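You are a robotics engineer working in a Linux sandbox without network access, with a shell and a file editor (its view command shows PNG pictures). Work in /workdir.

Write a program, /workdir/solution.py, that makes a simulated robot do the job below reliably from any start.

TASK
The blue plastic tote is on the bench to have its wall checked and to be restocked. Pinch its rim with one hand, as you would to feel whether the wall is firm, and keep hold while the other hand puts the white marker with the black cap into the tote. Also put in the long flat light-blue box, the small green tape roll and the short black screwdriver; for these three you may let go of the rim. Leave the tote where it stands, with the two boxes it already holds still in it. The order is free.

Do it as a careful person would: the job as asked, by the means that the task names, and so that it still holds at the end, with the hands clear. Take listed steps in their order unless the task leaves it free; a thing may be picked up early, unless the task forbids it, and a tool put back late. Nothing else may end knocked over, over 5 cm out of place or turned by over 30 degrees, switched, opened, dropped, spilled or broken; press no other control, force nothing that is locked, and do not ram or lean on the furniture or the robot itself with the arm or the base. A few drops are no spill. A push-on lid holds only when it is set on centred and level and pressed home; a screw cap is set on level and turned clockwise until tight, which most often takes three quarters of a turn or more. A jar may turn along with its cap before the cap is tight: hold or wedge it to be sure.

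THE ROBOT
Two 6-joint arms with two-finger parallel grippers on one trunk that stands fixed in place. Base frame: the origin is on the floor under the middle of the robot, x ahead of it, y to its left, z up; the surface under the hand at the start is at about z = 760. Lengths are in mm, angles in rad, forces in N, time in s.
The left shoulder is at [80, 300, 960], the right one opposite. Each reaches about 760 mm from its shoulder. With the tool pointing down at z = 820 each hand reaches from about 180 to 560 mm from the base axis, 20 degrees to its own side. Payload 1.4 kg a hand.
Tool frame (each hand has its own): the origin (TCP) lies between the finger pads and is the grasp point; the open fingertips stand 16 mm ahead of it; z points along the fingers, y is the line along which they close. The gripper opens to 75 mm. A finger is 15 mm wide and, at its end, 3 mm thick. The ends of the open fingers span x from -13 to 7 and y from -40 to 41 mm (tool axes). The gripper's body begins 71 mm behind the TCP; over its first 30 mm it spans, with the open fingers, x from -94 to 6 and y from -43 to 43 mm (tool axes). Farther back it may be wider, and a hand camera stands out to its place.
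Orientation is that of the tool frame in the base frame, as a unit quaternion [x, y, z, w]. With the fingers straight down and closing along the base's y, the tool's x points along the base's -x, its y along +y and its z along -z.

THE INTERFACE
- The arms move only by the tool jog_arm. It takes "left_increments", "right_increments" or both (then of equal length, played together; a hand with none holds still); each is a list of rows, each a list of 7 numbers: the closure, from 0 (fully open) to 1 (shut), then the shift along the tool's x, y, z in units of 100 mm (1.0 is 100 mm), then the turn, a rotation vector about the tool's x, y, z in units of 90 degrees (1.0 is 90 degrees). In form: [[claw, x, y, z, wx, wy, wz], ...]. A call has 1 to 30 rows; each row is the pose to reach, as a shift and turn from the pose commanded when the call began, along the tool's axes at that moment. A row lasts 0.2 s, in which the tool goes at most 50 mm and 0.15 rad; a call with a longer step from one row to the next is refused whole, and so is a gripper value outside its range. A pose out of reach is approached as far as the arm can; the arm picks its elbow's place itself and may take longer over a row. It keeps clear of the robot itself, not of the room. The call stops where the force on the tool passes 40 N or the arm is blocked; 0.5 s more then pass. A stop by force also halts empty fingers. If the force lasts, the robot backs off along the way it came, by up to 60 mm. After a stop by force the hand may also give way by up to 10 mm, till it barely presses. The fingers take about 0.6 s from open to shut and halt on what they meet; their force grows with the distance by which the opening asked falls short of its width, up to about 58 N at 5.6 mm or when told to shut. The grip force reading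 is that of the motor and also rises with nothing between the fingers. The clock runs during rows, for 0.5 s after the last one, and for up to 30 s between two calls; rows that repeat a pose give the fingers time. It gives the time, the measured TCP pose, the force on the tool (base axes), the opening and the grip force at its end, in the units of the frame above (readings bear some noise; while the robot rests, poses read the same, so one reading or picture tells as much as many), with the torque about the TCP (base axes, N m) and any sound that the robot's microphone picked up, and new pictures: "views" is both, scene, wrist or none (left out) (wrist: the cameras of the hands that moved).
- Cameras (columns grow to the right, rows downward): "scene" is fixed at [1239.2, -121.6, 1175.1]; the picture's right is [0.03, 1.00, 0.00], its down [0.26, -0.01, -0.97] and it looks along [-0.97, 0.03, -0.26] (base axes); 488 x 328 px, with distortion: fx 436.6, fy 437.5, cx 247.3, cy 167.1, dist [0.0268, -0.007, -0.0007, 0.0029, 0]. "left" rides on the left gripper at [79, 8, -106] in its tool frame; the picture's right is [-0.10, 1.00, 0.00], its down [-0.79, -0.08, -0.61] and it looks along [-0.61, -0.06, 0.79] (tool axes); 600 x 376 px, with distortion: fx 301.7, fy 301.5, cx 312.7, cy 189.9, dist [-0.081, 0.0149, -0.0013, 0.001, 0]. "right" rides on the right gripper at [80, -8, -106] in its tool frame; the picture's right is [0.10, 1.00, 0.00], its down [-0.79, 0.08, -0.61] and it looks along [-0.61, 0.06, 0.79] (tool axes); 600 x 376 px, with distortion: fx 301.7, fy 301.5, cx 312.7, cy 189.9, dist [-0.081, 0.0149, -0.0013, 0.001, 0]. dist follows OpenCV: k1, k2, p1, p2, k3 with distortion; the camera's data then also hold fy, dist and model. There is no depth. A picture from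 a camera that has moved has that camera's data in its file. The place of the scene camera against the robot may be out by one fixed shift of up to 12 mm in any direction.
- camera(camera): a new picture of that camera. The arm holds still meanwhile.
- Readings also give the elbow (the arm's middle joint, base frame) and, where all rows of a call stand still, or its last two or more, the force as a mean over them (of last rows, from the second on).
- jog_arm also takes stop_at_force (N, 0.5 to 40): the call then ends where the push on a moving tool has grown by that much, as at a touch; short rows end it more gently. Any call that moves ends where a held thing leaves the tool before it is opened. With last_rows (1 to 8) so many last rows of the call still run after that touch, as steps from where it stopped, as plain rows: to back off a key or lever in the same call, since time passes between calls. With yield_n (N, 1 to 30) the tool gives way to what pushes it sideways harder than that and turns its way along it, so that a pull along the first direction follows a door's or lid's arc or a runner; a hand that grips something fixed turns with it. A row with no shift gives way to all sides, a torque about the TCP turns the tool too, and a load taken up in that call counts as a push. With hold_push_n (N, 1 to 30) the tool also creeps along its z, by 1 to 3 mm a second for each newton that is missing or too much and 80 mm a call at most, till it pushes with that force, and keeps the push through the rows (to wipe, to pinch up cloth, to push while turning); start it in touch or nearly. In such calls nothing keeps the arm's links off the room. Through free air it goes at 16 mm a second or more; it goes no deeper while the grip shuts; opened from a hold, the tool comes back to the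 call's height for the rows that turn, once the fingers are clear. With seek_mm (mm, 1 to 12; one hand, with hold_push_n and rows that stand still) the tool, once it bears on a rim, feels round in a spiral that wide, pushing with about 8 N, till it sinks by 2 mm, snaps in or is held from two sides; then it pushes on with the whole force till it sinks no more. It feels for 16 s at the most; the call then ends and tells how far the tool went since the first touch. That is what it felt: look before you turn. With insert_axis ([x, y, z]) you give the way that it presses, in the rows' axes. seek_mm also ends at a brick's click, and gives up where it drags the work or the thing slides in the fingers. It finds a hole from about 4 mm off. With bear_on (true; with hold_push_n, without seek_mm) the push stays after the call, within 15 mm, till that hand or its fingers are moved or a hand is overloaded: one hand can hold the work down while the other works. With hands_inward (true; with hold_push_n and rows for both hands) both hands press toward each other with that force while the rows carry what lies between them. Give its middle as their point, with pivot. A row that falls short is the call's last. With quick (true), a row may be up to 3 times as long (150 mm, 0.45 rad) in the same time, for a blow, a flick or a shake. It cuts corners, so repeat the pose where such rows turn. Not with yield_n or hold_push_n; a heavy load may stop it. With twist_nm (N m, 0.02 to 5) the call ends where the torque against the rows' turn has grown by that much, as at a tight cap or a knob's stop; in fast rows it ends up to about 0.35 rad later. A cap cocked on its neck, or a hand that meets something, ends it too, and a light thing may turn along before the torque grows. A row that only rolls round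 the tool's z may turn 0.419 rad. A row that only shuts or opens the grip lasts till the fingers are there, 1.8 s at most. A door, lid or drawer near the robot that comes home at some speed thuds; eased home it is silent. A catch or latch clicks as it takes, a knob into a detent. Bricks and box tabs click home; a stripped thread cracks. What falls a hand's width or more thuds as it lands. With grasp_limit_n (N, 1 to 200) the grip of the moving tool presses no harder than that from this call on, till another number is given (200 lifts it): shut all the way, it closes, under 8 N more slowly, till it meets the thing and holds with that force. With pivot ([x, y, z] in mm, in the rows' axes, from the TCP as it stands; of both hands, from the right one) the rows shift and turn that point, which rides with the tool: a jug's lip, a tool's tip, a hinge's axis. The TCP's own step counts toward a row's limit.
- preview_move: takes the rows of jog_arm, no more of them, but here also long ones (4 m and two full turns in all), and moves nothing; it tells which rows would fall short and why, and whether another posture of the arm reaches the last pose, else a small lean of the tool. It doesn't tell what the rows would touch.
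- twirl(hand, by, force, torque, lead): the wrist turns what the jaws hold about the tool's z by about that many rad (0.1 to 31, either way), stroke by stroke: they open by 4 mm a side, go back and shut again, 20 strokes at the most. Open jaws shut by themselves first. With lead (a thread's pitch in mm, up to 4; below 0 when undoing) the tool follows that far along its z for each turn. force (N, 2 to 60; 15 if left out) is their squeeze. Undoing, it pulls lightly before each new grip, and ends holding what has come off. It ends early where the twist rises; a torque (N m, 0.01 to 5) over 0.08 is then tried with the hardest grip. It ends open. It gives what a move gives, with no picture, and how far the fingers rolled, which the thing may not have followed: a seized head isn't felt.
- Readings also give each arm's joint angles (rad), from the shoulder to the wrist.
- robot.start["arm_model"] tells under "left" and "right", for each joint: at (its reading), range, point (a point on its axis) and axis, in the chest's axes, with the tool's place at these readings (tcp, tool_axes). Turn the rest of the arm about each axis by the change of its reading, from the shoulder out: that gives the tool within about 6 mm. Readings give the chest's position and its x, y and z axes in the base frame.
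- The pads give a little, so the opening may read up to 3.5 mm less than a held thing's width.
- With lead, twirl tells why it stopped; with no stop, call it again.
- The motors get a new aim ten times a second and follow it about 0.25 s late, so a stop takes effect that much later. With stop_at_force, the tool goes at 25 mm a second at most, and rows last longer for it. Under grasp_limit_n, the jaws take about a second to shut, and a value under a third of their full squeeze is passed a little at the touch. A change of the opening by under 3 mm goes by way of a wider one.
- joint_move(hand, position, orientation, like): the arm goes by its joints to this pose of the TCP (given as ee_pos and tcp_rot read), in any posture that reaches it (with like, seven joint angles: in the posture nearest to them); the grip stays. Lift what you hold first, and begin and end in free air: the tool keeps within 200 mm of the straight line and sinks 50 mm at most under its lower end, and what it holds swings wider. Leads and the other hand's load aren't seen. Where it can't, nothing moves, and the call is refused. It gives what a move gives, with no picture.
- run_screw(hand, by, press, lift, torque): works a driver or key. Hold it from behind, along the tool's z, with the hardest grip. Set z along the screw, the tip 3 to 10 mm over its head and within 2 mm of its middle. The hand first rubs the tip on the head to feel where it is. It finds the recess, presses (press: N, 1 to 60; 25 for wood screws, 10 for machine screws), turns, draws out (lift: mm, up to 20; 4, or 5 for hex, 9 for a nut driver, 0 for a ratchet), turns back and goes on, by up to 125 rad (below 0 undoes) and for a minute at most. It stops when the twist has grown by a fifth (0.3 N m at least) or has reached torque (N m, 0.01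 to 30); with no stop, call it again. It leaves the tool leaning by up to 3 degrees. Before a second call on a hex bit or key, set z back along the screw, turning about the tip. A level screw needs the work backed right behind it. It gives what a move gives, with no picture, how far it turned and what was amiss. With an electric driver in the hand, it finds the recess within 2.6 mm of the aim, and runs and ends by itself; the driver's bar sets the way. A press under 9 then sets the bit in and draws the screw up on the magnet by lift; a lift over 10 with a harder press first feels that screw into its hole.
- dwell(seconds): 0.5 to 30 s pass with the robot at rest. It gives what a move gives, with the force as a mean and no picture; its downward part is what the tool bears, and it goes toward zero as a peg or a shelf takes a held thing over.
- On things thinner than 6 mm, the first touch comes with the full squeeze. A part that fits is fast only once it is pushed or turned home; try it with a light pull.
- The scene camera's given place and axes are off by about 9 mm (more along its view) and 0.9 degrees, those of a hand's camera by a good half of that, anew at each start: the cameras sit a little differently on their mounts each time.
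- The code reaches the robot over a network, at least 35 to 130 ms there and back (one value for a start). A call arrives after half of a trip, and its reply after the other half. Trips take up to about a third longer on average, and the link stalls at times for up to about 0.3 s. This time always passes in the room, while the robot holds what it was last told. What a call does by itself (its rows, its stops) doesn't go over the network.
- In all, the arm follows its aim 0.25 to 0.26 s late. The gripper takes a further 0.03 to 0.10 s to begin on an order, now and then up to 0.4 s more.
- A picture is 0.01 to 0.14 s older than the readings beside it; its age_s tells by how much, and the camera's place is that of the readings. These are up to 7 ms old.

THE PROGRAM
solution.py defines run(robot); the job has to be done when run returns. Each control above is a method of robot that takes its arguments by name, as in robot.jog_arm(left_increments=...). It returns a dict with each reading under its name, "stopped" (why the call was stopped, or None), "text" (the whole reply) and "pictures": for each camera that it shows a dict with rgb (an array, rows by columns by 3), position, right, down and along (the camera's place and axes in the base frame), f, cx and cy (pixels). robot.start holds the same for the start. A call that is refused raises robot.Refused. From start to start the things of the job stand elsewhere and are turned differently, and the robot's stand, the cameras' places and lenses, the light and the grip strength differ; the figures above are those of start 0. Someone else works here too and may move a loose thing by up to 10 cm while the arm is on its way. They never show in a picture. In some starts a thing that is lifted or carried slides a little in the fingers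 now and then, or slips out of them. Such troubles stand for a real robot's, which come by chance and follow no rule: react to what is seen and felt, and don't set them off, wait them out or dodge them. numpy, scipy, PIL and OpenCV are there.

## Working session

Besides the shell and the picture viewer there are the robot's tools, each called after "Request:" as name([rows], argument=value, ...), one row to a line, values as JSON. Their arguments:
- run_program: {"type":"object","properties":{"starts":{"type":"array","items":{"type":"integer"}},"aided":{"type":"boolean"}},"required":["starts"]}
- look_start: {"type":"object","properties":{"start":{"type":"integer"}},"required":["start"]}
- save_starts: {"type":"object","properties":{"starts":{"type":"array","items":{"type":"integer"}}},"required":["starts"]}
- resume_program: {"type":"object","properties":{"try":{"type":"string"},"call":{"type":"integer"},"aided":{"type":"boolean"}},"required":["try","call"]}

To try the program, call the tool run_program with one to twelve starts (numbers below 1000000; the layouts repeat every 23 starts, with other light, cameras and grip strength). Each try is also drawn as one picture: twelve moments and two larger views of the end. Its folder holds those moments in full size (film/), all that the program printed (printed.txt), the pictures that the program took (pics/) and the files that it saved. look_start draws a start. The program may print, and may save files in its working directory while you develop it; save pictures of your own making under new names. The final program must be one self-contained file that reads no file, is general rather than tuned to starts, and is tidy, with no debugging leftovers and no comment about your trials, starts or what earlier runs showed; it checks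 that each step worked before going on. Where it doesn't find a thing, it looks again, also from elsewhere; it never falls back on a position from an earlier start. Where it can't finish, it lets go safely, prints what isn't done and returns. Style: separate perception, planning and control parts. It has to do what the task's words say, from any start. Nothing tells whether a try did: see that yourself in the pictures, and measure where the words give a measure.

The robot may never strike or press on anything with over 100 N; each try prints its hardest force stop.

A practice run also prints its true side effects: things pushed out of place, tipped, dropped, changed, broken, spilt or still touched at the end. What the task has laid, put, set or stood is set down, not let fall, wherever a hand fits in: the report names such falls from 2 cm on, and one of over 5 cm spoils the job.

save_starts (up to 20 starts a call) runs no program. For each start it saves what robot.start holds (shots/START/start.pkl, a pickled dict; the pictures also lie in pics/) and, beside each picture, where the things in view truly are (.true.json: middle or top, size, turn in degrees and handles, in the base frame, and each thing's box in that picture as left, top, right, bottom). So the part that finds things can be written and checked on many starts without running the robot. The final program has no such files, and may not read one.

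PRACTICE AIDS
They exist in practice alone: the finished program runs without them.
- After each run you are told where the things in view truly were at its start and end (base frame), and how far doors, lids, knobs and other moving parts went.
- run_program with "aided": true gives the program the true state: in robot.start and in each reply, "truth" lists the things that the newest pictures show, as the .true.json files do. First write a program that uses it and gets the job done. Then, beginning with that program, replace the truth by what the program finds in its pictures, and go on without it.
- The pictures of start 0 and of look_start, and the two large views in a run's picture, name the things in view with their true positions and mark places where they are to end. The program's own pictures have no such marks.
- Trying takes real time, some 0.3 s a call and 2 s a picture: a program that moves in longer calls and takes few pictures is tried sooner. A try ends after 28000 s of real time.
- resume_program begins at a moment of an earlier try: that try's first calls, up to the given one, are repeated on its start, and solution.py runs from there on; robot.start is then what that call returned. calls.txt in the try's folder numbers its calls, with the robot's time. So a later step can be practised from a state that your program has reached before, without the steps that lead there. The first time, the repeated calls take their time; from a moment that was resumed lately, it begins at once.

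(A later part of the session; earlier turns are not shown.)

View /workdir/dev/z.png

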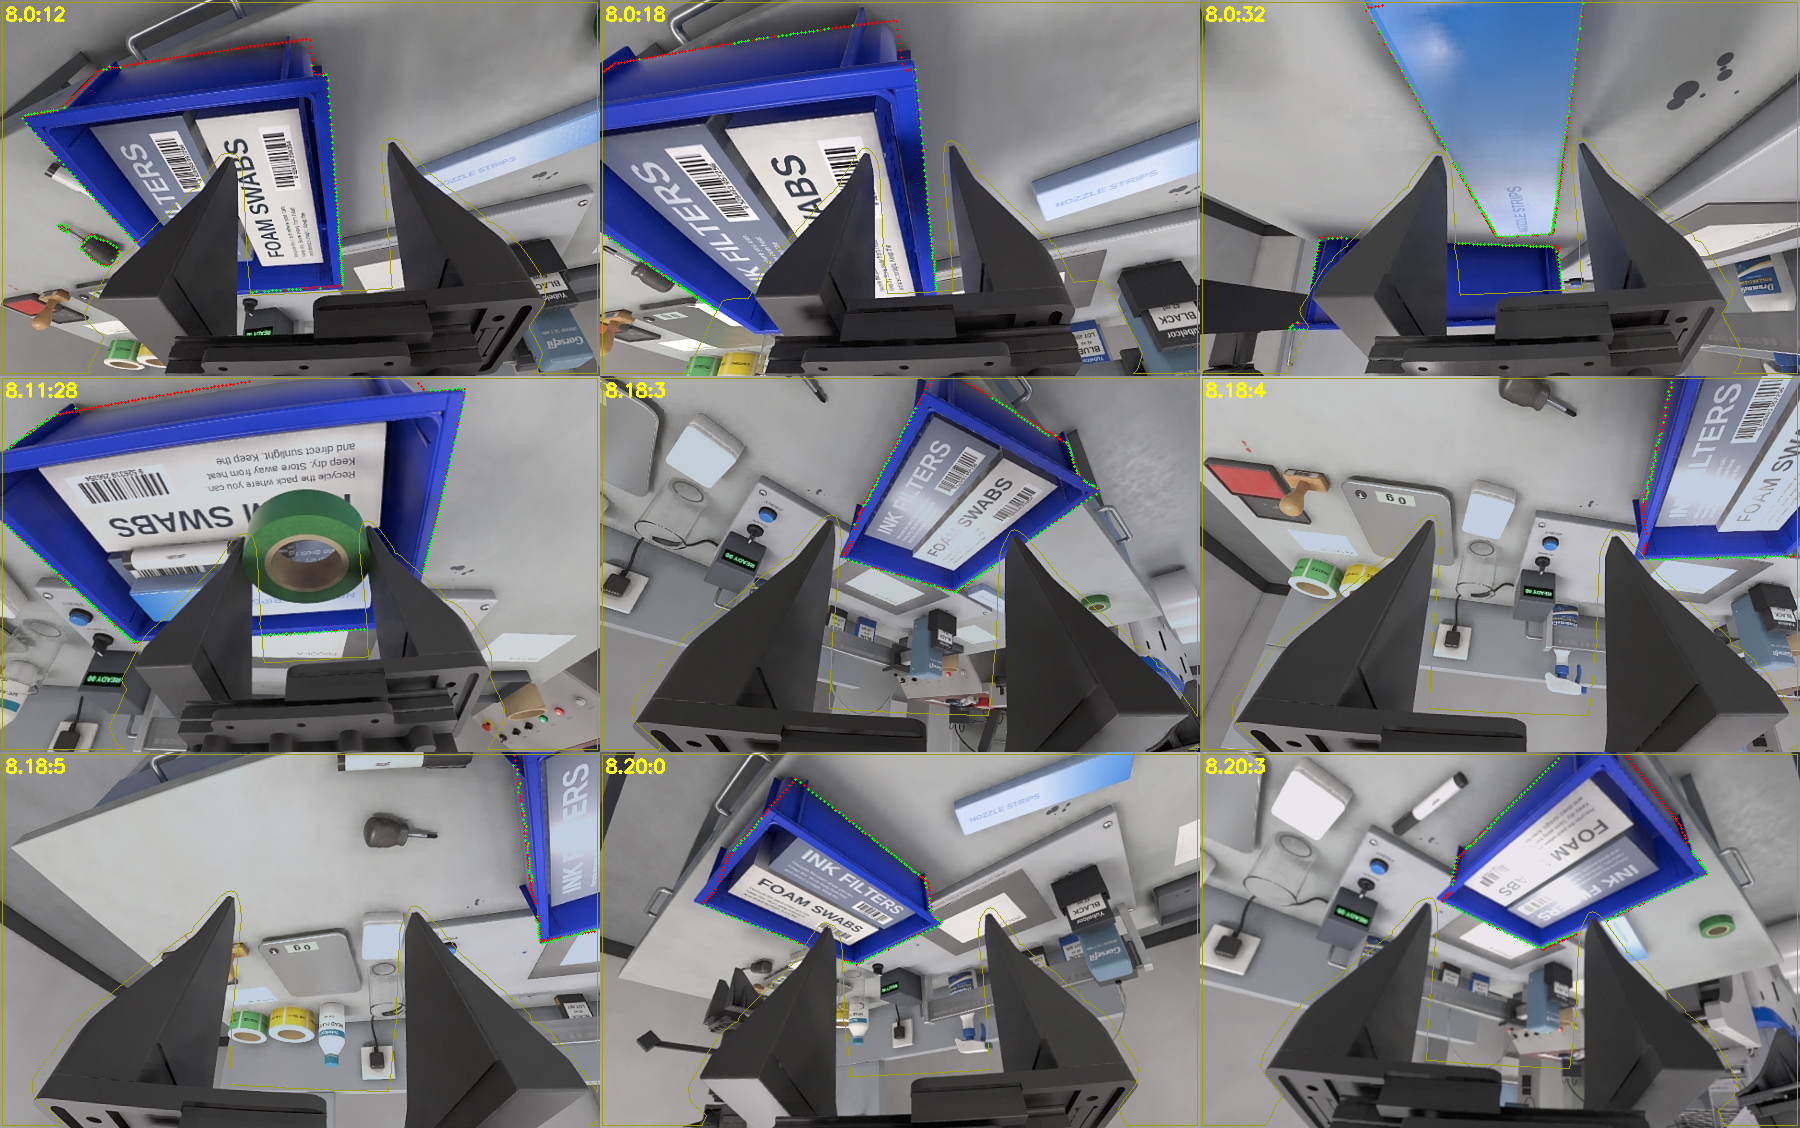

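```bash
cd /workdir && ls && wc -l src/* && cat build.sh && cat src/a_base.py src/b_things.py
```

```text
build.sh
dev
pics
runs
shots
solution.py
src
src_v1
start0
  233 src/a_base.py
  148 src/b_things.py
  231 src/c_see.py
  205 src/d_world.py
  260 src/e_plan.py
  396 src/f_act.py
   77 src/z_dev.py
 1550 total
#!/bin/bash
# build.sh final | dev | cheat
cd /workdir
cat src/[a-y]_*.py > solution.py
if [ "$1" = dev ]; then echo "CHEAT=False" >> solution.py; cat src/z_dev.py >> solution.py; fi
if [ "$1" = cheat ]; then echo "CHEAT=True" >> solution.py; cat src/z_dev.py >> solution.py; fi
python -c "import solution" && wc -l solution.py
"""Restock the blue tote.

One hand pinches the tote's rim while the other lays the marker inside; then the long box,
the tape roll and the screwdriver are laid beside it, on the two boxes that the tote holds.

Parts: geometry, models, perception, planning, control. Lengths are in mm and angles in rad.
A pose is a 4 x 4 matrix; most helpers also take stacks of poses.
"""
from dataclasses import dataclass
from itertools import product
from typing import Callable, NamedTuple

import cv2
import numpy as np
from scipy.spatial.distance import cdist
from scipy.spatial.transform import Rotation

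# ======================================================================================
# Geometry
# ======================================================================================

X, Y, Z = np.eye(3)
DEG = np.pi / 180
DOWN = np.diag([-1.0, 1.0, -1.0, 1.0])


def shift(offset):
    offset = np.asarray(offset, float)
    pose = np.tile(np.eye(4), offset.shape[:-1] + (1, 1))
    pose[..., :3, 3] = offset
    return pose


def spin(rotvec):
    rotvec = np.array(rotvec, float)
    pose = shift(0 * rotvec)
    matrix = Rotation.from_rotvec(rotvec.reshape(-1, 3)).as_matrix()
    pose[..., :3, :3] = matrix.reshape(rotvec.shape[:-1] + (3, 3))
    return pose


def turn(axis, angle):
    return spin(np.multiply.outer(angle, axis))


def twist(six):
    """The pose with this shift and rotation vector."""
    return shift(six[..., :3]) @ spin(six[..., 3:])


def untwist(pose):
    rotvec = Rotation.from_matrix(pose[..., :3, :3].reshape(-1, 3, 3)).as_rotvec()
    return np.concatenate([place_of(pose), rotvec.reshape(pose.shape[:-2] + (3,))], -1)


def inverse(pose):
    return np.linalg.inv(pose)


def place_of(pose):
    return pose[..., :3, 3]


def apply(pose, points):
    return points @ np.swapaxes(pose[..., :3, :3], -1, -2) + pose[..., None, :3, 3]


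def lying(x, y, z, yaw):
    """The pose of something level."""
    return shift(np.stack(np.broadcast_arrays(x, y, z), -1)) @ turn(Z, yaw)


def yaw_of(pose):
    return np.arctan2(pose[..., 1, 0], pose[..., 0, 0])


def raised(pose, height):
    return shift(np.multiply.outer(height, Z)) @ pose


def at_height(pose, z):
    return raised(pose, z - pose[..., 2, 3])


def apart(a, b):
    """Distance and angle between two poses."""
    six = untwist(inverse(a) @ b)
    return norm(six[..., :3]), norm(six[..., 3:])


def norm(vector):
    return np.linalg.norm(vector, axis=-1)


def unit(vector):
    return vector / (norm(vector)[..., None] + 1e-12)


def dot(a, b):
    return np.sum(a * b, -1)


def ramp(value, low, high):
    return np.clip((value - low) / (high - low), 0, 1)


def grid(*axes):
    """Every combination of the given values, one a row."""
    return np.array(list(product(*axes)), float)


def circle(radius, heights, count=48):
    return np.array([(radius * np.cos(a), radius * np.sin(a), z)
                     for z in heights for a in np.arange(count) * 2 * np.pi / count])


def lathe(profile, axis_height, slope=0.0):
    """Points on a turned shape along x; the profile lists (x, radius)."""
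    return np.array([(x, y, axis_height + slope * x + z)
                     for x, radius in profile for y, z, _ in circle(radius, [0], 24)])


def tagged(points, value):
    """The points with one more column: a radius, or an expected colour value."""
    return np.c_[points, np.full(len(points), float(value))]


def moved(pose, spheres):
    centres = apply(pose, spheres[..., :3])
    return np.concatenate([centres, np.broadcast_to(spheres[..., 3:], centres[..., :1].shape)], -1)


# ======================================================================================
# Models: the robot
# ======================================================================================

SIDES = {"left": 1, "right": -1}
OTHER = {"left": "right", "right": "left"}
FULL_GAP = 75.0
FINGERTIP = 16.0
CAMERA_MOUNTS = {
    "left": shift([79.4, 7.7, -105.5]) @ spin(np.array([-28.44, -31.37, 91.78]) * DEG),
    "right": shift([79.6, -7.9, -105.3]) @ spin(np.array([-30.57, -27.72, 81.09]) * DEG),
}
# Cross-sections of a finger from its tip back: z, x of its back edge, thickness.
FINGER_SECTIONS = [(16, -4, 2.5), (-11.5, -32, 7.9), (-42, -74, 20.8), (-49, -94, 24.5),
                   (-66, -94, 25)]
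FINGER_FRONT = 7.0


def finger_piece(index, gap, sign):
    """Corners of the piece of one finger between two of its cross-sections."""
    return np.vstack([grid([back, FINGER_FRONT], [gap / 2, gap / 2 + thickness], [z])
                      for z, back, thickness in FINGER_SECTIONS[index:index + 2]]) * [1, sign, 1]


def fingertips(gap):
    return np.vstack([finger_piece(0, gap, sign)[:4] for sign in (-1, 1)])


def finger_spheres(gap):
    rows = [(14, 2, (5, -2)), (2, 3, (4, -5, -14)), (-11, 4.5, (3, -12, -28)),
            (-26, 7.5, (0, -21, -42)), (-42, 11, (-3, -35, -66)), (-57, 13, (-5, -44, -83))]
    return np.vstack([tagged(grid(xs, [gap / 2 + r, -gap / 2 - r], [z]), r) for z, r, xs in rows])


PALM_SPHERES = np.vstack([tagged(grid([-8, -44, -80], [-36, 0, 36], [-73]), 17),
                          [(-44, 0, -110, 32), (-44, 0, -166, 34), (88, 0, -118, 27),
                           (40, 0, -115, 20)]])


class Posture:
    """Where the joints of an arm lie, elbow up, when its tool has the given pose(s)."""

    UPPER_ARM, FOREARM, WRIST_LINK = 264.0, 252.0, 74.0
    WRIST_IN_TOOL = np.array([[-44.0, 0.0, -166.3]])
    BEAM = np.array([160.0, 910.0])         # front and top of the trunk's beam
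    COLUMN = np.array([55.0, 1020.0])       # radius and top of the arm's foot

    def __init__(self, side, tool):
        self.tool = tool
        self.base = np.array([60.0, 300.0 * SIDES[side], 960.0])
        self.wrist = apply(tool, self.WRIST_IN_TOOL)[..., 0, :]
        self.outward = unit((self.wrist - self.base) * [1, 1, 0])
        self.across = np.cross(Z, self.outward)
        self.along = tool[..., :3, 2]
        hanging = unit(self.along - dot(self.along, self.across)[..., None] * self.across)
        self.nose = np.cross(hanging, self.across)
        self.shoulder = self.base + 20 * self.outward
        self.knuckle = self.wrist - self.WRIST_LINK * hanging
        span = norm(self.knuckle - self.shoulder)
        cosine = (self.UPPER_ARM ** 2 + span ** 2 - self.FOREARM ** 2) / (2 * self.UPPER_ARM * span)
        rise = self._rise(self.knuckle - self.shoulder) + np.arccos(np.clip(cosine, -1, 1))
        self.elbow = self.shoulder + self.UPPER_ARM * (np.cos(rise)[..., None] * self.outward
                                                       + np.sin(rise)[..., None] * Z)
        bend = self._rise(self.knuckle - self.elbow) - self._rise(hanging) - 13.75 * DEG
        back = -tool[..., :3, 0]
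        self.swivel = np.arctan2(dot(np.cross(back, self.nose), self.along), dot(back, self.nose))
        self.heading = np.arctan2(self.outward[..., 1], self.outward[..., 0]) + self.swivel
        # What is left before a joint's limit or the robot's body, in mm or the like.
        self.reach_slack = np.min([self.UPPER_ARM + self.FOREARM - span,
                                   2 * (88 - np.abs(bend) / DEG), self._room_from_body()], 0)
        self.slack = np.minimum(self.reach_slack, 2 * (118 - np.abs(self.swivel) / DEG))

    def _room_from_body(self):
        palm = apply(self.tool, PALM_SPHERES[:, :3])
        radial = np.stack([norm((palm - self.base)[..., :2]), palm[..., 2]], -1)
        room = np.minimum(norm(np.maximum(palm[..., ::2] - self.BEAM, 0)),
                          norm(np.maximum(radial - self.COLUMN, 0)))
        return (room - PALM_SPHERES[:, 3]).min(-1)

    def _rise(self, vector):
        return np.arctan2(vector[..., 2], dot(vector, self.outward))

    def nudged(self, angles):
        """The tool's pose after small turns of the six joints."""
        joints = [(Z, self.base), (self.across, self.shoulder), (self.across, self.elbow),
                  (self.across, self.knuckle), (self.nose, self.wrist), (self.along, self.wrist)]
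        tcp = place_of(self.tool)
        turns = [angles[..., i, None] * axis for i, (axis, _) in enumerate(joints)]
        step = sum(np.cross(w, tcp - point) for w, (_, point) in zip(turns, joints))
        return shift(tcp + step) @ spin(sum(turns)) @ shift(-tcp) @ self.tool

    def spheres(self, gap):
        """Spheres round the hand and the forearm."""
        links = [self.wrist + 60 * self.nose]
        links += [self.knuckle + (self.elbow - self.knuckle) * t for t in np.linspace(0, 1, 5)]
        links = np.stack(links, -2)
        links = np.concatenate([links, np.full(links[..., :1].shape, 40.0)], -1)
        hand = moved(self.tool, np.vstack([finger_spheres(gap), PALM_SPHERES]))
        return np.concatenate([hand, links], -2)


# ======================================================================================
# Models: the things
# Each has its origin on the surface that it lies on and its x along its length.
# ======================================================================================

TABLE_Z = 760.0
RIM_OUTER, RIM_INNER = np.array([104.0, 142.0]), np.array([92.0, 130.0])
RIM_HEIGHT, RIM_WIDTH = 88.0, 12.0
STOCK_HEIGHT = 66.0     # the tops of the two boxes in the tote; their joint runs along its y
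STOCK_Z = TABLE_Z + STOCK_HEIGHT
LENGTHWISE = (90 * DEG, -90 * DEG)


# Colour cues, from colours in which the bench is (1, 1, 1).
def blueness(c):
    return ramp((c[..., 2] - np.maximum(c[..., 0], c[..., 1])) / (c[..., 2] + 0.05), 0.2, 0.5)


def greenness(c):
    return ramp((c[..., 1] - np.maximum(c[..., 0], c[..., 2])) / (c[..., 1] + 0.05), 0.05, 0.3)


def not_green(c):
    return -greenness(c)


def brightness(c):
    return 2 * c.mean(-1)


def darkness(c):
    return -np.log(c.max(-1) + 0.05)


def sky_blueness(c):
    return 2 * (c[..., 2] + np.minimum(c[..., 2], c[..., 1]) - c[..., 0])


class Part(NamedTuple):
    """A convex piece: the cue is higher inside its outline. Without a cue it only hides others."""
    points: np.ndarray
    cue: Callable = None
    hidden_by: tuple = ()
    roughness: float = 0.3      # how far the true outline may be from the model's
    contrast: float = 0.0       # the least by which the cue falls across the outline


@dataclass(frozen=True, eq=False)
class Thing:
    name: str
    parts: list
    cue: Callable
    probes: np.ndarray          # points on and round it, each with the cue expected there
    search_yaws: np.ndarray
    spheres: np.ndarray = None
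    width: float = 0.0          # between the fingers
    opening: float = FULL_GAP   # of the fingers before they close on it
    grip_height: float = 0.0
    grip_places: tuple = (0,)
    round: bool = False
    max_roll: float = 8 * DEG   # about its length, when it is set down
    spot_yaws: tuple = tuple(np.arange(0, 360, 30) * DEG)

    @property
    def points(self):
        return np.vstack([part.points for part in self.parts])

    @property
    def length(self):
        return 2 * norm(self.points[:, :2]).max()

    @property
    def height(self):
        return self.points[:, 2].max()


def _frame(half_x, half_y, z, step):
    xs = np.linspace(-half_x, half_x, int(2 * half_x / step) + 2)
    ys = np.linspace(-half_y, half_y, int(2 * half_y / step) + 2)
    return np.vstack([grid(xs, [-half_y, half_y], [z]), grid([-half_x, half_x], ys[1:-1], [z])])


TOTE = Thing(
    "blue tote",
    parts=[Part(grid([-104, 104], [-142, 142], [84, 88]), blueness, (1,), contrast=0.4),
           Part(grid([-95, 95], [-133, 133], [0, 84]), blueness, (0,), contrast=0.4)],
    cue=blueness,
    probes=np.vstack([tagged(_frame(97, 135, 88, 45), 1), tagged(_frame(113, 151, 88, 70), 0.1),
                      tagged(_frame(60, 75, 66, 70), 0)]),
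    search_yaws=np.arange(0, 180, 4) * DEG)

MARKER = Thing(
    "marker",
    parts=[Part(lathe([(20, 9), (67.5, 8.5)], 9), darkness, (2,), 0.8),
           Part(lathe([(-67.5, 8), (-61, 8)], 9), darkness, (2,)),
           Part(lathe([(-61, 8.5), (20, 8.5)], 9), brightness, (0, 1))],
    cue=brightness,
    probes=np.vstack([tagged(grid([-65, 30, 37, 44, 51, 58], [0], [9]), 0.7),
                      tagged(grid([-50, -40, -12, -3, 6], [0], [9]), 2.7),
                      tagged(grid([-45, 0, 30, 55], [-20, 20], [9]), 1.8),
                      tagged(grid([-80, 80], [0], [9]), 1.8)]),
    search_yaws=np.arange(0, 360, 6) * DEG,
    spheres=tagged(grid(np.linspace(-59, 59, 7), [0], [9]), 9),
    width=17, opening=42, grip_height=9, grip_places=(0, -20, 10), max_roll=24 * DEG,
    spot_yaws=LENGTHWISE)

BOX = Thing(
    "light-blue box",
    parts=[Part(grid([-102.5, 102.5], [-23, 23], [20]), sky_blueness),
           Part(grid([-102.5, 102.5], [-23, 23], [0, 20]), sky_blueness, (0,))],
    cue=sky_blueness,
    probes=np.vstack([tagged(grid([-92, -62, -32], [-14, 14], [20]), 2.8),
                      tagged(grid([0, 32, 62, 92], [-14, 14], [20]), 3.2),
                      tagged(_frame(114, 34, 20, 36), 1.8)]),
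    search_yaws=np.arange(0, 360, 6) * DEG,
    spheres=tagged(grid(np.linspace(-92, 92, 8), [-12, 12], [10]), 12),
    width=46, opening=66, grip_height=10, grip_places=(0, -25, 25), spot_yaws=LENGTHWISE)

TAPE = Thing(
    "tape roll",
    parts=[Part(circle(31, [0, 19]), greenness), Part(circle(20, [19]), not_green)],
    cue=greenness,
    probes=np.vstack([tagged(circle(26, [19], 12), 1), tagged(circle(10, [19], 4), 0),
                      tagged(circle(43, [10], 12), 0)]),
    search_yaws=np.zeros(1),
    spheres=tagged(circle(21, [10], 10), 10.5),
    width=62, grip_height=10, round=True)

SCREWDRIVER = Thing(
    "screwdriver",
    parts=[Part(lathe([(-47.5, 10), (-44, 16), (-36, 17.5), (-22, 17), (-7, 13.3)], 13.5, -0.07),
                darkness, (1,), 0.8),
           Part(lathe([(-3, 13.3), (1, 13.3), (3, 11.3)], 13.5, -0.07), darkness, (0,), 0.6),
           Part(lathe([(31, 2.7), (43, 2.7), (47.5, 1)], 13.5, -0.07), darkness, (0, 1), 0.4)],
    cue=darkness,
    probes=np.vstack([tagged(grid([-39, -28, -17, -6], [-8, 8], [15]), 1.0),
                      tagged(grid([35, 41], [0], [11]), 0.8),
                      tagged(grid([-38, -10], [-27, 27], [15]), 0.1),
                      tagged(grid([16, 36], [-12, 12], [11]), 0.1),
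                      tagged(grid([-59, 56], [-6, 6], [13]), 0.1)]),
    search_yaws=np.arange(0, 360, 10) * DEG,
    spheres=np.vstack([tagged(grid([-32, -12], [0], [16]), 18),
                       tagged(grid([15, 30, 44], [0], [11]), 4)]),
    width=35, opening=60, grip_height=15.5, grip_places=(-27,), max_roll=24 * DEG)

GOODS = (MARKER, BOX, TAPE, SCREWDRIVER)
```

```bash
cd /workdir && cat src/c_see.py src/d_world.py
```

```text
# ======================================================================================
# Perception
# ======================================================================================

def sample(image, pixels):
    pixels = np.clip(pixels, -1e4, 1e4).astype(np.float32)
    return cv2.remap(image, pixels[..., 0], pixels[..., 1], cv2.INTER_LINEAR)


class View:
    """A wrist picture, scaled so that the bench is white, with a mask of its usable pixels."""

    def __init__(self, picture, bench_colour):
        self.picture = picture
        self.focus = picture["f"]
        self.image = picture["rgb"].astype(np.float32) / np.float32(bench_colour)
        self.usable = np.zeros(self.image.shape[:2], np.float32)
        self.usable[2:-2, 2:-2] = 1

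    def project(self, points):
        """Pixels of points given in the camera's frame."""
        p = self.picture
        depth = np.maximum(points[..., 2], 1)
        x, y = points[..., 0] / depth, points[..., 1] / depth
        r = x * x + y * y
        k1, k2, p1, p2, k3 = p["dist"]
        gain = 1 + r * (k1 + r * (k2 + r * k3))
        return np.stack([p["f"] * (x * gain + 2 * p1 * x * y + p2 * (r + 2 * x * x)) + p["cx"],
                         p["fy"] * (y * gain + p1 * (r + 2 * y * y) + 2 * p2 * x * y) + p["cy"]], -1)

    def sees(self, pixels):
        return sample(self.usable, pixels) > 0.99

    def outline(self, pose, points, step=4):
        """Points along the outline of a convex piece, their pixels and outward normals."""
        seen = apply(pose, points)
        flat = seen[:, :2] / np.maximum(seen[:, 2:], 10) * self.focus
        ring = cv2.convexHull(flat.astype(np.float32), returnPoints=False)[:, 0]
        ring = np.r_[ring, ring[0]]
        length = np.r_[0, np.cumsum(np.clip(norm(np.diff(flat[ring], axis=0)), 1e-6, 900))]
        stations = np.arange(step / 2, max(length[-1], step), step)
        k = np.minimum(np.searchsorted(length, stations), len(ring) - 1) - 1
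        edge = points[ring[k + 1]] - points[ring[k]]
        on_model = points[ring[k]] + edge * ((stations - length[k]) / np.diff(length)[k])[:, None]
        pixels = self.project(apply(pose, on_model))
        tangent = unit(self.project(apply(pose, on_model + 0.1 * unit(edge))) - pixels)
        return on_model, pixels, np.c_[tangent[:, 1], -tangent[:, 0]]

    def silhouette(self, pose, points, margin):
        mask = np.zeros(self.usable.shape, np.uint8)
        polygon = np.clip(self.outline(pose, points, 12)[1], -3000, 3000).round().astype(np.int32)
        cv2.fillPoly(mask, [polygon], 1)
        cv2.polylines(mask, [polygon], True, 1, 2 * margin + 1)
        return mask > 0

    def cover(self, thing, pose, margin):
        return np.any([self.silhouette(pose, part.points, margin) for part in thing.parts], 0)

    def hide_gripper(self, tool, gap):
        """Mask the camera's own hand; `tool` is its pose in the camera's frame."""
        pieces = [finger_piece(i, gap, sign) for i in range(4) for sign in (-1, 1)]
        for points in pieces + [grid([-94, 7], [-52, 52], [-63, -82])]:
            self.usable[self.silhouette(tool, points, 4)] = 0

    def hide_spheres(self, spheres):
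        for sphere in spheres[spheres[:, 2] > 1.5 * spheres[:, 3] + 0.3 * norm(spheres[:, :2])]:
            size = 1.2 * self.focus * sphere[3] * norm(sphere[:3]) / sphere[2] ** 2
            cv2.circle(self.usable, self.project(sphere[:3]).round().astype(int).tolist(),
                       int(size) + 3, 0, -1)

    def edges(self, pixels, normals, part, reach):
        """Along each normal, the best edge across which the cue falls: offset and strength."""
        offsets = np.arange(-reach - 3, reach + 3.01, 0.5)
        line = pixels[:, None] + normals[:, None] * offsets[:, None]
        aside = normals[:, None, ::-1] * [-1, 1]
        colours = sum(sample(self.image, line + k * aside) for k in (-1, 0, 1)) / 3
        usable, value, offsets = self.sees(line), part.cue(colours), offsets[6:-6]
        slope = norm(colours[:, 8:-4] - colours[:, 4:-8])
        fall = ramp(value[:, :-12] - value[:, 12:], part.contrast, 1) * (usable[:, :-12] & usable[:, 12:])
        peak = np.zeros(slope.shape, bool)
        peak[:, 1:-1] = (slope[:, 1:-1] >= slope[:, 2:]) & (slope[:, 1:-1] > slope[:, :-2])
        score = np.sqrt(slope) * fall * peak * np.exp(-0.5 * (offsets / reach) ** 2)
        rows, best = np.arange(len(score)), np.clip(score.argmax(1), 1, len(offsets) - 2)
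        before, at, after = (slope[rows, best + k] for k in (-1, 0, 1))
        fraction = np.clip(0.5 * (before - after) / np.minimum(before - 2 * at + after, -1e-6), -1, 1)
        return offsets[best] + 0.5 * fraction, ramp(score[rows, best], 0.02, 0.2)

    def trace(self, pose, parts, reach):
        """Match the outlines of a model's parts to edges in the picture."""
        rows, total = [np.zeros((0, 9))], 0
        eye = place_of(inverse(pose))
        for index, part in enumerate(parts):
            if part.cue is None:
                continue
            on_model, pixels, normals = self.outline(pose, part.points)
            keep = apply(pose, on_model)[:, 2] > 20
            for other in (parts[i] for i in part.hidden_by):
                if other.cue in (part.cue, None) or not _in_front(part.points, other.points, eye):
                    keep &= ~_covered(apply(pose, on_model), apply(pose, other.points),
                                      1.5 / self.focus)
            total += keep.sum()
            keep &= self.sees(np.stack([pixels - 3 * normals, pixels + 3 * normals])).all(0)
            if keep.any():
                on_model, pixels, normals = on_model[keep], pixels[keep], normals[keep]
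                offset, strength = self.edges(pixels, normals, part, reach)
                found = pixels + normals * offset[:, None]
                rows.append(tagged(np.c_[on_model, found, normals, strength], index))
        rows = np.vstack(rows)
        return Trace(rows[:, :3], rows[:, 3:5], rows[:, 5:7], rows[:, 7], rows[:, 8].astype(int),
                     len(rows) / max(total, 1))


class Trace(NamedTuple):
    on_model: np.ndarray
    found: np.ndarray       # pixels of the edges
    normals: np.ndarray
    strength: np.ndarray
    part: np.ndarray
    in_view: float


def _in_front(points, neighbour, eye):
    """Whether the eye is on this piece's side of the joint with its neighbour."""
    toward = neighbour.mean(0) - points.mean(0)
    return eye @ toward < (points @ toward).max()


def _covered(points, cover, margin):
    """Which points fall within the outline of the convex `cover`, as the camera sees them."""
    points, cover = (p[:, :2] / np.maximum(p[:, 2:], 10) for p in (points, cover))
    ring = cover[cv2.convexHull(cover.astype(np.float32), returnPoints=False)[:, 0]]
    outward = unit((np.roll(ring, -1, 0) - ring)[:, ::-1] * [1, -1])
    return (points @ outward.T - dot(ring, outward) < margin).all(1)


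class Fit(NamedTuple):
    pose: np.ndarray        # of the model, in the camera's frame
    offset: np.ndarray      # twist from that pose to where the edges alone would put it
    spread: np.ndarray      # covariance of that twist
    support: float          # share of the visible outline that lies on an edge
    weakest: float          # the same, for the worst of the model's four sides
    in_view: float          # share of the outline that is visible

    @property
    def merit(self):
        return self.support * np.sqrt(self.weakest) * ramp(self.in_view, 0, 0.8)


def fit_outline(view, parts, guess, leeway, reach):
    """Move a model from the guessed pose, within the leeway, onto its edges in the picture.

    Besides the pose, each part may swell a little: for blur, and for the model's roughness.
    """
    leeway = np.asarray(leeway, float)
    steps = twist(np.vstack([np.zeros(6), np.diag(leeway * 1e-3)]))
    roughness = np.array([part.roughness for part in parts])
    pose, swell = guess, np.zeros(len(parts))
    for span in np.geomspace(max(reach, 3), 3, 5):
        trace = view.trace(pose, parts, span)
        if len(trace.found) < 8:
            return Fit(pose, np.zeros(6), np.eye(6), 0.0, 0.0, 0.0)
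        slack = roughness[trace.part] * view.focus / apply(pose, trace.on_model)[:, 2]
        swell_slopes = np.eye(len(parts))[:, trace.part] * np.hypot(0.5, slack)
        noise = np.hypot(0.9, slack)
        for scale in span / np.array([2, 3, 4]):
            misses = dot(view.project(apply(pose @ steps, trace.on_model)) - trace.found, trace.normals)
            miss = misses[0] + swell @ swell_slopes
            slopes = np.vstack([(misses[1:] - misses[0]) * 1e3, swell_slopes])
            weights = trace.strength / (1 + (miss / np.maximum(scale, noise)) ** 2) ** 2 / noise ** 2
            curvature, pull = slopes * weights / 2 @ slopes.T, slopes * weights / 2 @ miss
            strain = np.r_[untwist(inverse(guess) @ pose) / leeway, swell]
            step = -np.linalg.solve(curvature + np.eye(len(pull)), pull + strain)
            pose, swell = pose @ twist(step[:6] * leeway), swell + step[6:]
    # The same once more with next to no leeway prior, so that the filter gets the edges' word alone.
    prior = np.r_[np.full(6, 0.01), np.ones(len(parts))]
    spread = np.linalg.inv(curvature + np.diag(prior))
    offset = -spread @ (pull + np.r_[np.zeros(6), strain[6:]]) - step
    on_edge = (np.abs(miss) < 1.5 * noise) & (trace.strength > 0.2)
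    side = np.round(np.arctan2(slopes[1] / leeway[1], slopes[0] / leeway[0]) / (90 * DEG)) % 4
    weakest = min((on_edge[side == k].sum() + 2) / ((side == k).sum() + 2) for k in range(4))
    return Fit(pose, offset[:6] * leeway, spread[:6, :6] * np.outer(leeway, leeway),
               on_edge.mean(), weakest, trace.in_view)


def likeness(view, thing, pose):
    """How well the colours on and round a thing at this pose agree with its own; 1 at best."""
    pixels = view.project(apply(pose, thing.probes[:, :3]))[None]
    seen, expected = view.sees(pixels)[0], thing.probes[:, 3]
    error = (thing.cue(sample(view.image, pixels))[0] - expected) / np.ptp(expected)
    groups = [seen & (expected == value) for value in set(expected)]
    return min([np.mean(1 / (1 + (3 * error[group]) ** 2)) for group in groups if group.any()], default=0)


def search(view, camera, thing, level, area, step=4.0):
    """Likely poses of a thing lying at the given height within (x0, x1, y0, y1), best first.

    For each place and yaw, the cue at the thing's probes is correlated with what is expected.
    """
    pad = int(norm(thing.probes[:, :2]).max() / step) + 2
    xs, ys = (np.arange(low - pad * step, high + pad * step, step)
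              for low, high in (area[:2], area[2:]))
    rows, cols = len(xs) - 2 * pad, len(ys) - 2 * pad
    cue, layers = thing.cue(view.image), {}
    for z in set(thing.probes[:, 2]):
        points = apply(inverse(camera), np.stack(np.broadcast_arrays(xs[:, None], ys, level + z), -1))
        pixels = view.project(points)
        seen = (view.sees(pixels) & (points[..., 2] > 20)).astype(np.float32)
        value = sample(cue, pixels) * seen
        layers[z] = np.stack([seen, value, value * value])
    floor = np.float32(0.1 * thing.probes[:, 3].var())
    scores = []
    for yaw in thing.search_yaws:
        cells = np.round(apply(turn(Z, yaw), thing.probes[:, :3])[:, :2] / step).astype(int) + pad
        sums = {value: np.zeros((3, rows, cols), np.float32) for value in thing.probes[:, 3].tolist()}
        for (i, j), (z, value) in zip(cells, thing.probes[:, 2:].tolist()):
            sums[value] += layers[z][:, i:i + rows, j:j + cols]
        count, total, square = sum(sums.values())
        count = np.maximum(count, 1)
        mean, expected = total / count, sum(v * s[0] for v, s in sums.items()) / count
        joint = sum(v * s[1] for v, s in sums.items()) / count - mean * expected
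        expected_spread = sum(v * v * s[0] for v, s in sums.items()) / count - expected ** 2
        score = joint / np.sqrt((expected_spread + floor) * (square / count - mean ** 2 + floor))
        scores.append(score * ramp(count / len(thing.probes), 0.0, 0.7))
    scores, found = np.array(scores), []
    while len(found) < 4 and scores.max() > 0.45:
        k, i, j = np.unravel_index(scores.argmax(), scores.shape)
        found.append(lying(xs[i + pad], ys[j + pad], level, thing.search_yaws[k]))
        scores[:, max(i - 6, 0):i + 7, max(j - 6, 0):j + 7] = 0
    return found


class World:
    """Kalman filter over where the things lie and how far each hand is from where it reads.

    A hand's error is a fixed offset of each joint plus some play that changes as it moves.
    """

    JOINT_OFFSETS = np.full(6, 1.5 * DEG)
    PLAY = np.array([3, 3, 3, 0.012, 0.012, 0.012])
    UNKNOWN = np.array([100, 100, 1.0])

    def __init__(self):
        self.slots = {side: np.arange(12) + 12 * i for i, side in enumerate(SIDES)}
        self.slots.update({thing: np.arange(3) + 24 + 3 * i
                           for i, thing in enumerate((TOTE,) + GOODS)})
        spread = np.r_[np.tile(np.r_[self.JOINT_OFFSETS, self.PLAY], 2), np.tile(self.UNKNOWN, 5)]
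        self.state, self.covariance = np.zeros(len(spread)), np.diag(spread ** 2)
        self.levels = {}
        self.last_read = {}

    def knows(self, thing):
        return thing in self.levels

    def in_tote(self, thing):
        return self.levels.get(thing) == STOCK_Z

    def forget(self, thing):
        self.levels.pop(thing, None)

    def put(self, thing, pose, level):
        """Start the estimate of a thing anew."""
        slot = self.slots[thing]
        self.levels[thing] = level
        self.state[slot] = pose[0, 3], pose[1, 3], yaw_of(pose)
        self.covariance[slot, :] = self.covariance[:, slot] = 0
        self.covariance[slot, slot] = self.UNKNOWN ** 2

    def pose(self, thing, state=None):
        x, y, yaw = (self.state if state is None else state)[..., self.slots[thing]].T
        return lying(x, y, self.levels[thing], yaw)

    def true_tool(self, side, read, state=None):
        error = (self.state if state is None else state)[..., self.slots[side]]
        return Posture(side, read).nudged(error[..., :6]) @ twist(error[..., 6:])

    def read_tool(self, side, true):
        """What the hand will read when it truly has this pose."""
        first = true @ inverse(self.true_tool(side, true)) @ true
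        return first @ inverse(self.true_tool(side, first)) @ true

    def follow(self, side, read):
        """Note where a hand is now; the farther it has come, the less is known of its play."""
        distance, angle = apart(self.last_read.get(side, read), read)
        self.last_read[side] = read
        kept, slot = np.exp(-(distance + 200 * angle + 2) / 300), self.slots[side][6:]
        self.state[slot] *= kept
        self.covariance[slot, :] *= kept
        self.covariance[:, slot] *= kept
        self.covariance[slot, slot] += (1 - kept ** 2) * self.PLAY ** 2

    def update(self, thing, shot, mount, fit):
        """Take in a sighting. One that doesn't agree with the estimate means the thing has moved."""
        state, covariance, surprise = self._weigh(thing, shot, mount, fit)
        if surprise > 30:
            self.put(thing, self.true_tool(shot.side, shot.read) @ mount @ fit.pose, self.levels[thing])
            state, covariance, surprise = self._weigh(thing, shot, mount, fit)
        if surprise <= 30:
            self.state, self.covariance = state, covariance

    def _weigh(self, thing, shot, mount, fit):
        sight = place_of(inverse(fit.pose))
        noise = fit.spread + np.diag(np.r_[0.7, 0.7, 1.0, np.full(3, 2.5 / thing.length)] ** 2)
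        noise[:3, :3] += np.outer(sight, sight) / thing.length ** 2
        steps = np.vstack([np.zeros(len(self.state)), 1e-5 * np.eye(len(self.state))])
        state = self.state
        for _ in range(3):
            camera = self.true_tool(shot.side, shot.read, state + steps) @ mount
            expected = untwist(inverse(camera @ fit.pose) @ self.pose(thing, state + steps))
            slopes = (expected[1:] - expected[0]).T / 1e-5
            news = fit.offset - expected[0] + slopes @ (state - self.state)
            weight = np.linalg.inv(slopes @ self.covariance @ slopes.T + noise)
            gain = self.covariance @ slopes.T @ weight
            state = self.state + gain @ news
        kept = np.eye(len(state)) - gain @ slopes
        return state, kept @ self.covariance @ kept.T + gain @ noise @ gain.T, news @ weight @ news


class Shot(NamedTuple):
    """A wrist picture, with what is needed to make sense of it."""
    side: str
    picture: dict
    read: np.ndarray
    gap: float
    other_arm: np.ndarray       # spheres


class Eyes:
    """Finds the things in wrist pictures and keeps the world up to date."""

    BENCH_AREA = (280, 700, -680, 680)
    NUDGES = np.vstack([np.zeros(3), circle(14, [0], 6), circle(28, [0], 10)])
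    LEAST_QUALITY = 0.35

    def __init__(self, world):
        self.world = world
        self.mounts = dict(CAMERA_MOUNTS)
        self.bench_colours = {}

    def calibrate(self, shots):
        """Learn the bench's colour, and from the fingers how the camera sits on its hand."""
        side, gap = shots[0].side, shots[0].gap
        tool = inverse(CAMERA_MOUNTS[side])
        bench = grid(np.arange(390, 580, 8), SIDES[side] * np.arange(180, 560, 8), [TABLE_Z])
        colours = []
        for shot in shots:
            view = View(shot.picture, 1)
            view.hide_gripper(tool, gap)
            pixels = view.project(apply(tool @ inverse(shot.read), bench))[None]
            colours.append(sample(view.image, pixels)[view.sees(pixels)])
        self.bench_colours[side] = np.median(np.vstack(colours), 0)
        brightest = np.max([shot.picture["rgb"] for shot in shots], 0)
        view = View({**shots[0].picture, "rgb": brightest}, self.bench_colours[side])
        view.usable[270:] = 0
        fingers = []
        for sign in (-1, 1):
            tip = len(fingers)
            fingers += [Part(finger_piece(0, gap, sign), darkness, (tip + 1,)),
                        Part(finger_piece(1, gap, sign), darkness, (tip, tip + 2)),
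                        Part(finger_piece(2, gap, sign))]
        for reach in (30, 8):
            tool = fit_outline(view, fingers, tool, [4, 4, 4, 0.006, 0.006, 0.006], reach).pose
        self.mounts[side] = inverse(tool)

    def discover(self, shots, thing, levels):
        """Search the pictures for a thing; the world takes the best match, if it is good enough."""
        best = self.LEAST_QUALITY
        for shot, level in product(shots, levels):
            view, camera = self._view(shot, thing, level), self._camera(shot)
            for pose in search(view, camera, thing, level, self._area(level)):
                fit = self._match(view, camera, thing, pose, self.NUDGES[:7 if thing is TOTE else 1])
                quality = fit.merit * np.sqrt(likeness(view, thing, fit.pose))
                if quality > best:
                    best = quality
                    self.world.put(thing, camera @ fit.pose, level)

    def track(self, shot, aims, held=None, in_hand=None):
        """Bring the known things up to date, trying harder for the aims; gives the things seen."""
        self.world.follow(shot.side, shot.read)
        seen = []
        for thing in filter(self.world.knows, (TOTE,) + GOODS):
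            view = self._view(shot, thing, self.world.levels[thing])
            if held:
                view.usable[view.cover(held, inverse(self.mounts[shot.side]) @ in_hand, 8)] = 0
            fit = self._match(view, self._camera(shot), thing, self.world.pose(thing),
                              self.NUDGES if thing in aims else self.NUDGES[:1])
            if self._convincing(thing, fit, thing in aims):
                self.world.update(thing, shot, self.mounts[shot.side], fit)
                seen.append(thing)
        return seen

    def in_hand(self, shot, thing, guess):
        """The pose of a held thing in the tool's frame; the guess, if it can't be made out."""
        mount = self.mounts[shot.side]
        fit = fit_outline(self._view(shot), thing.parts, inverse(mount) @ guess,
                          [6, 0.5, 3, 0.01, 0.12, 0.02], 16)
        return mount @ fit.pose if fit.support > 0.5 else guess

    def _camera(self, shot):
        return self.world.true_tool(shot.side, shot.read) @ self.mounts[shot.side]

    def _view(self, shot, thing=TOTE, level=TABLE_Z):
        """The picture, masked down to where a thing at this height could show."""
        view = View(shot.picture, self.bench_colours[shot.side])
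        to_camera = inverse(self._camera(shot))
        view.hide_gripper(inverse(self.mounts[shot.side]), shot.gap)
        view.hide_spheres(moved(to_camera, shot.other_arm))
        if thing is not TOTE and self.world.knows(TOTE):
            tote = view.cover(TOTE, to_camera @ self.world.pose(TOTE), 2)
            view.usable[tote if level == TABLE_Z else ~tote] = 0
        return view

    def _area(self, level):
        if level == TABLE_Z:
            return self.BENCH_AREA
        x, y, _ = place_of(self.world.pose(TOTE))
        return x - 150, x + 150, y - 150, y + 150

    @staticmethod
    def _match(view, camera, thing, pose, nudges):
        """Fit a thing's outline from this pose and, while one of its sides is amiss, from beside it."""
        guess, best = inverse(camera) @ pose, None
        reach = np.clip(10 * view.focus / norm(place_of(guess)), 8, 20)
        for nudge in nudges:
            fit = fit_outline(view, thing.parts, guess @ shift(nudge),
                              [12, 12, 8, 0.04, 0.04, 0.12], reach)
            if best is None or fit.merit > 1.1 * best.merit:
                best = fit
            if best.weakest > 0.7 or best.in_view == 0:
                break
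        return best

    @staticmethod
    def _convincing(thing, fit, aimed_at):
        if not aimed_at:
            return fit.support > 0.7 and fit.weakest > 0.6 and fit.in_view > (0.3 if thing is TOTE else 0.8)
        return fit.support > 0.55 and fit.weakest > 0.3 and fit.in_view > (0.12 if thing is TOTE else 0.4)
```

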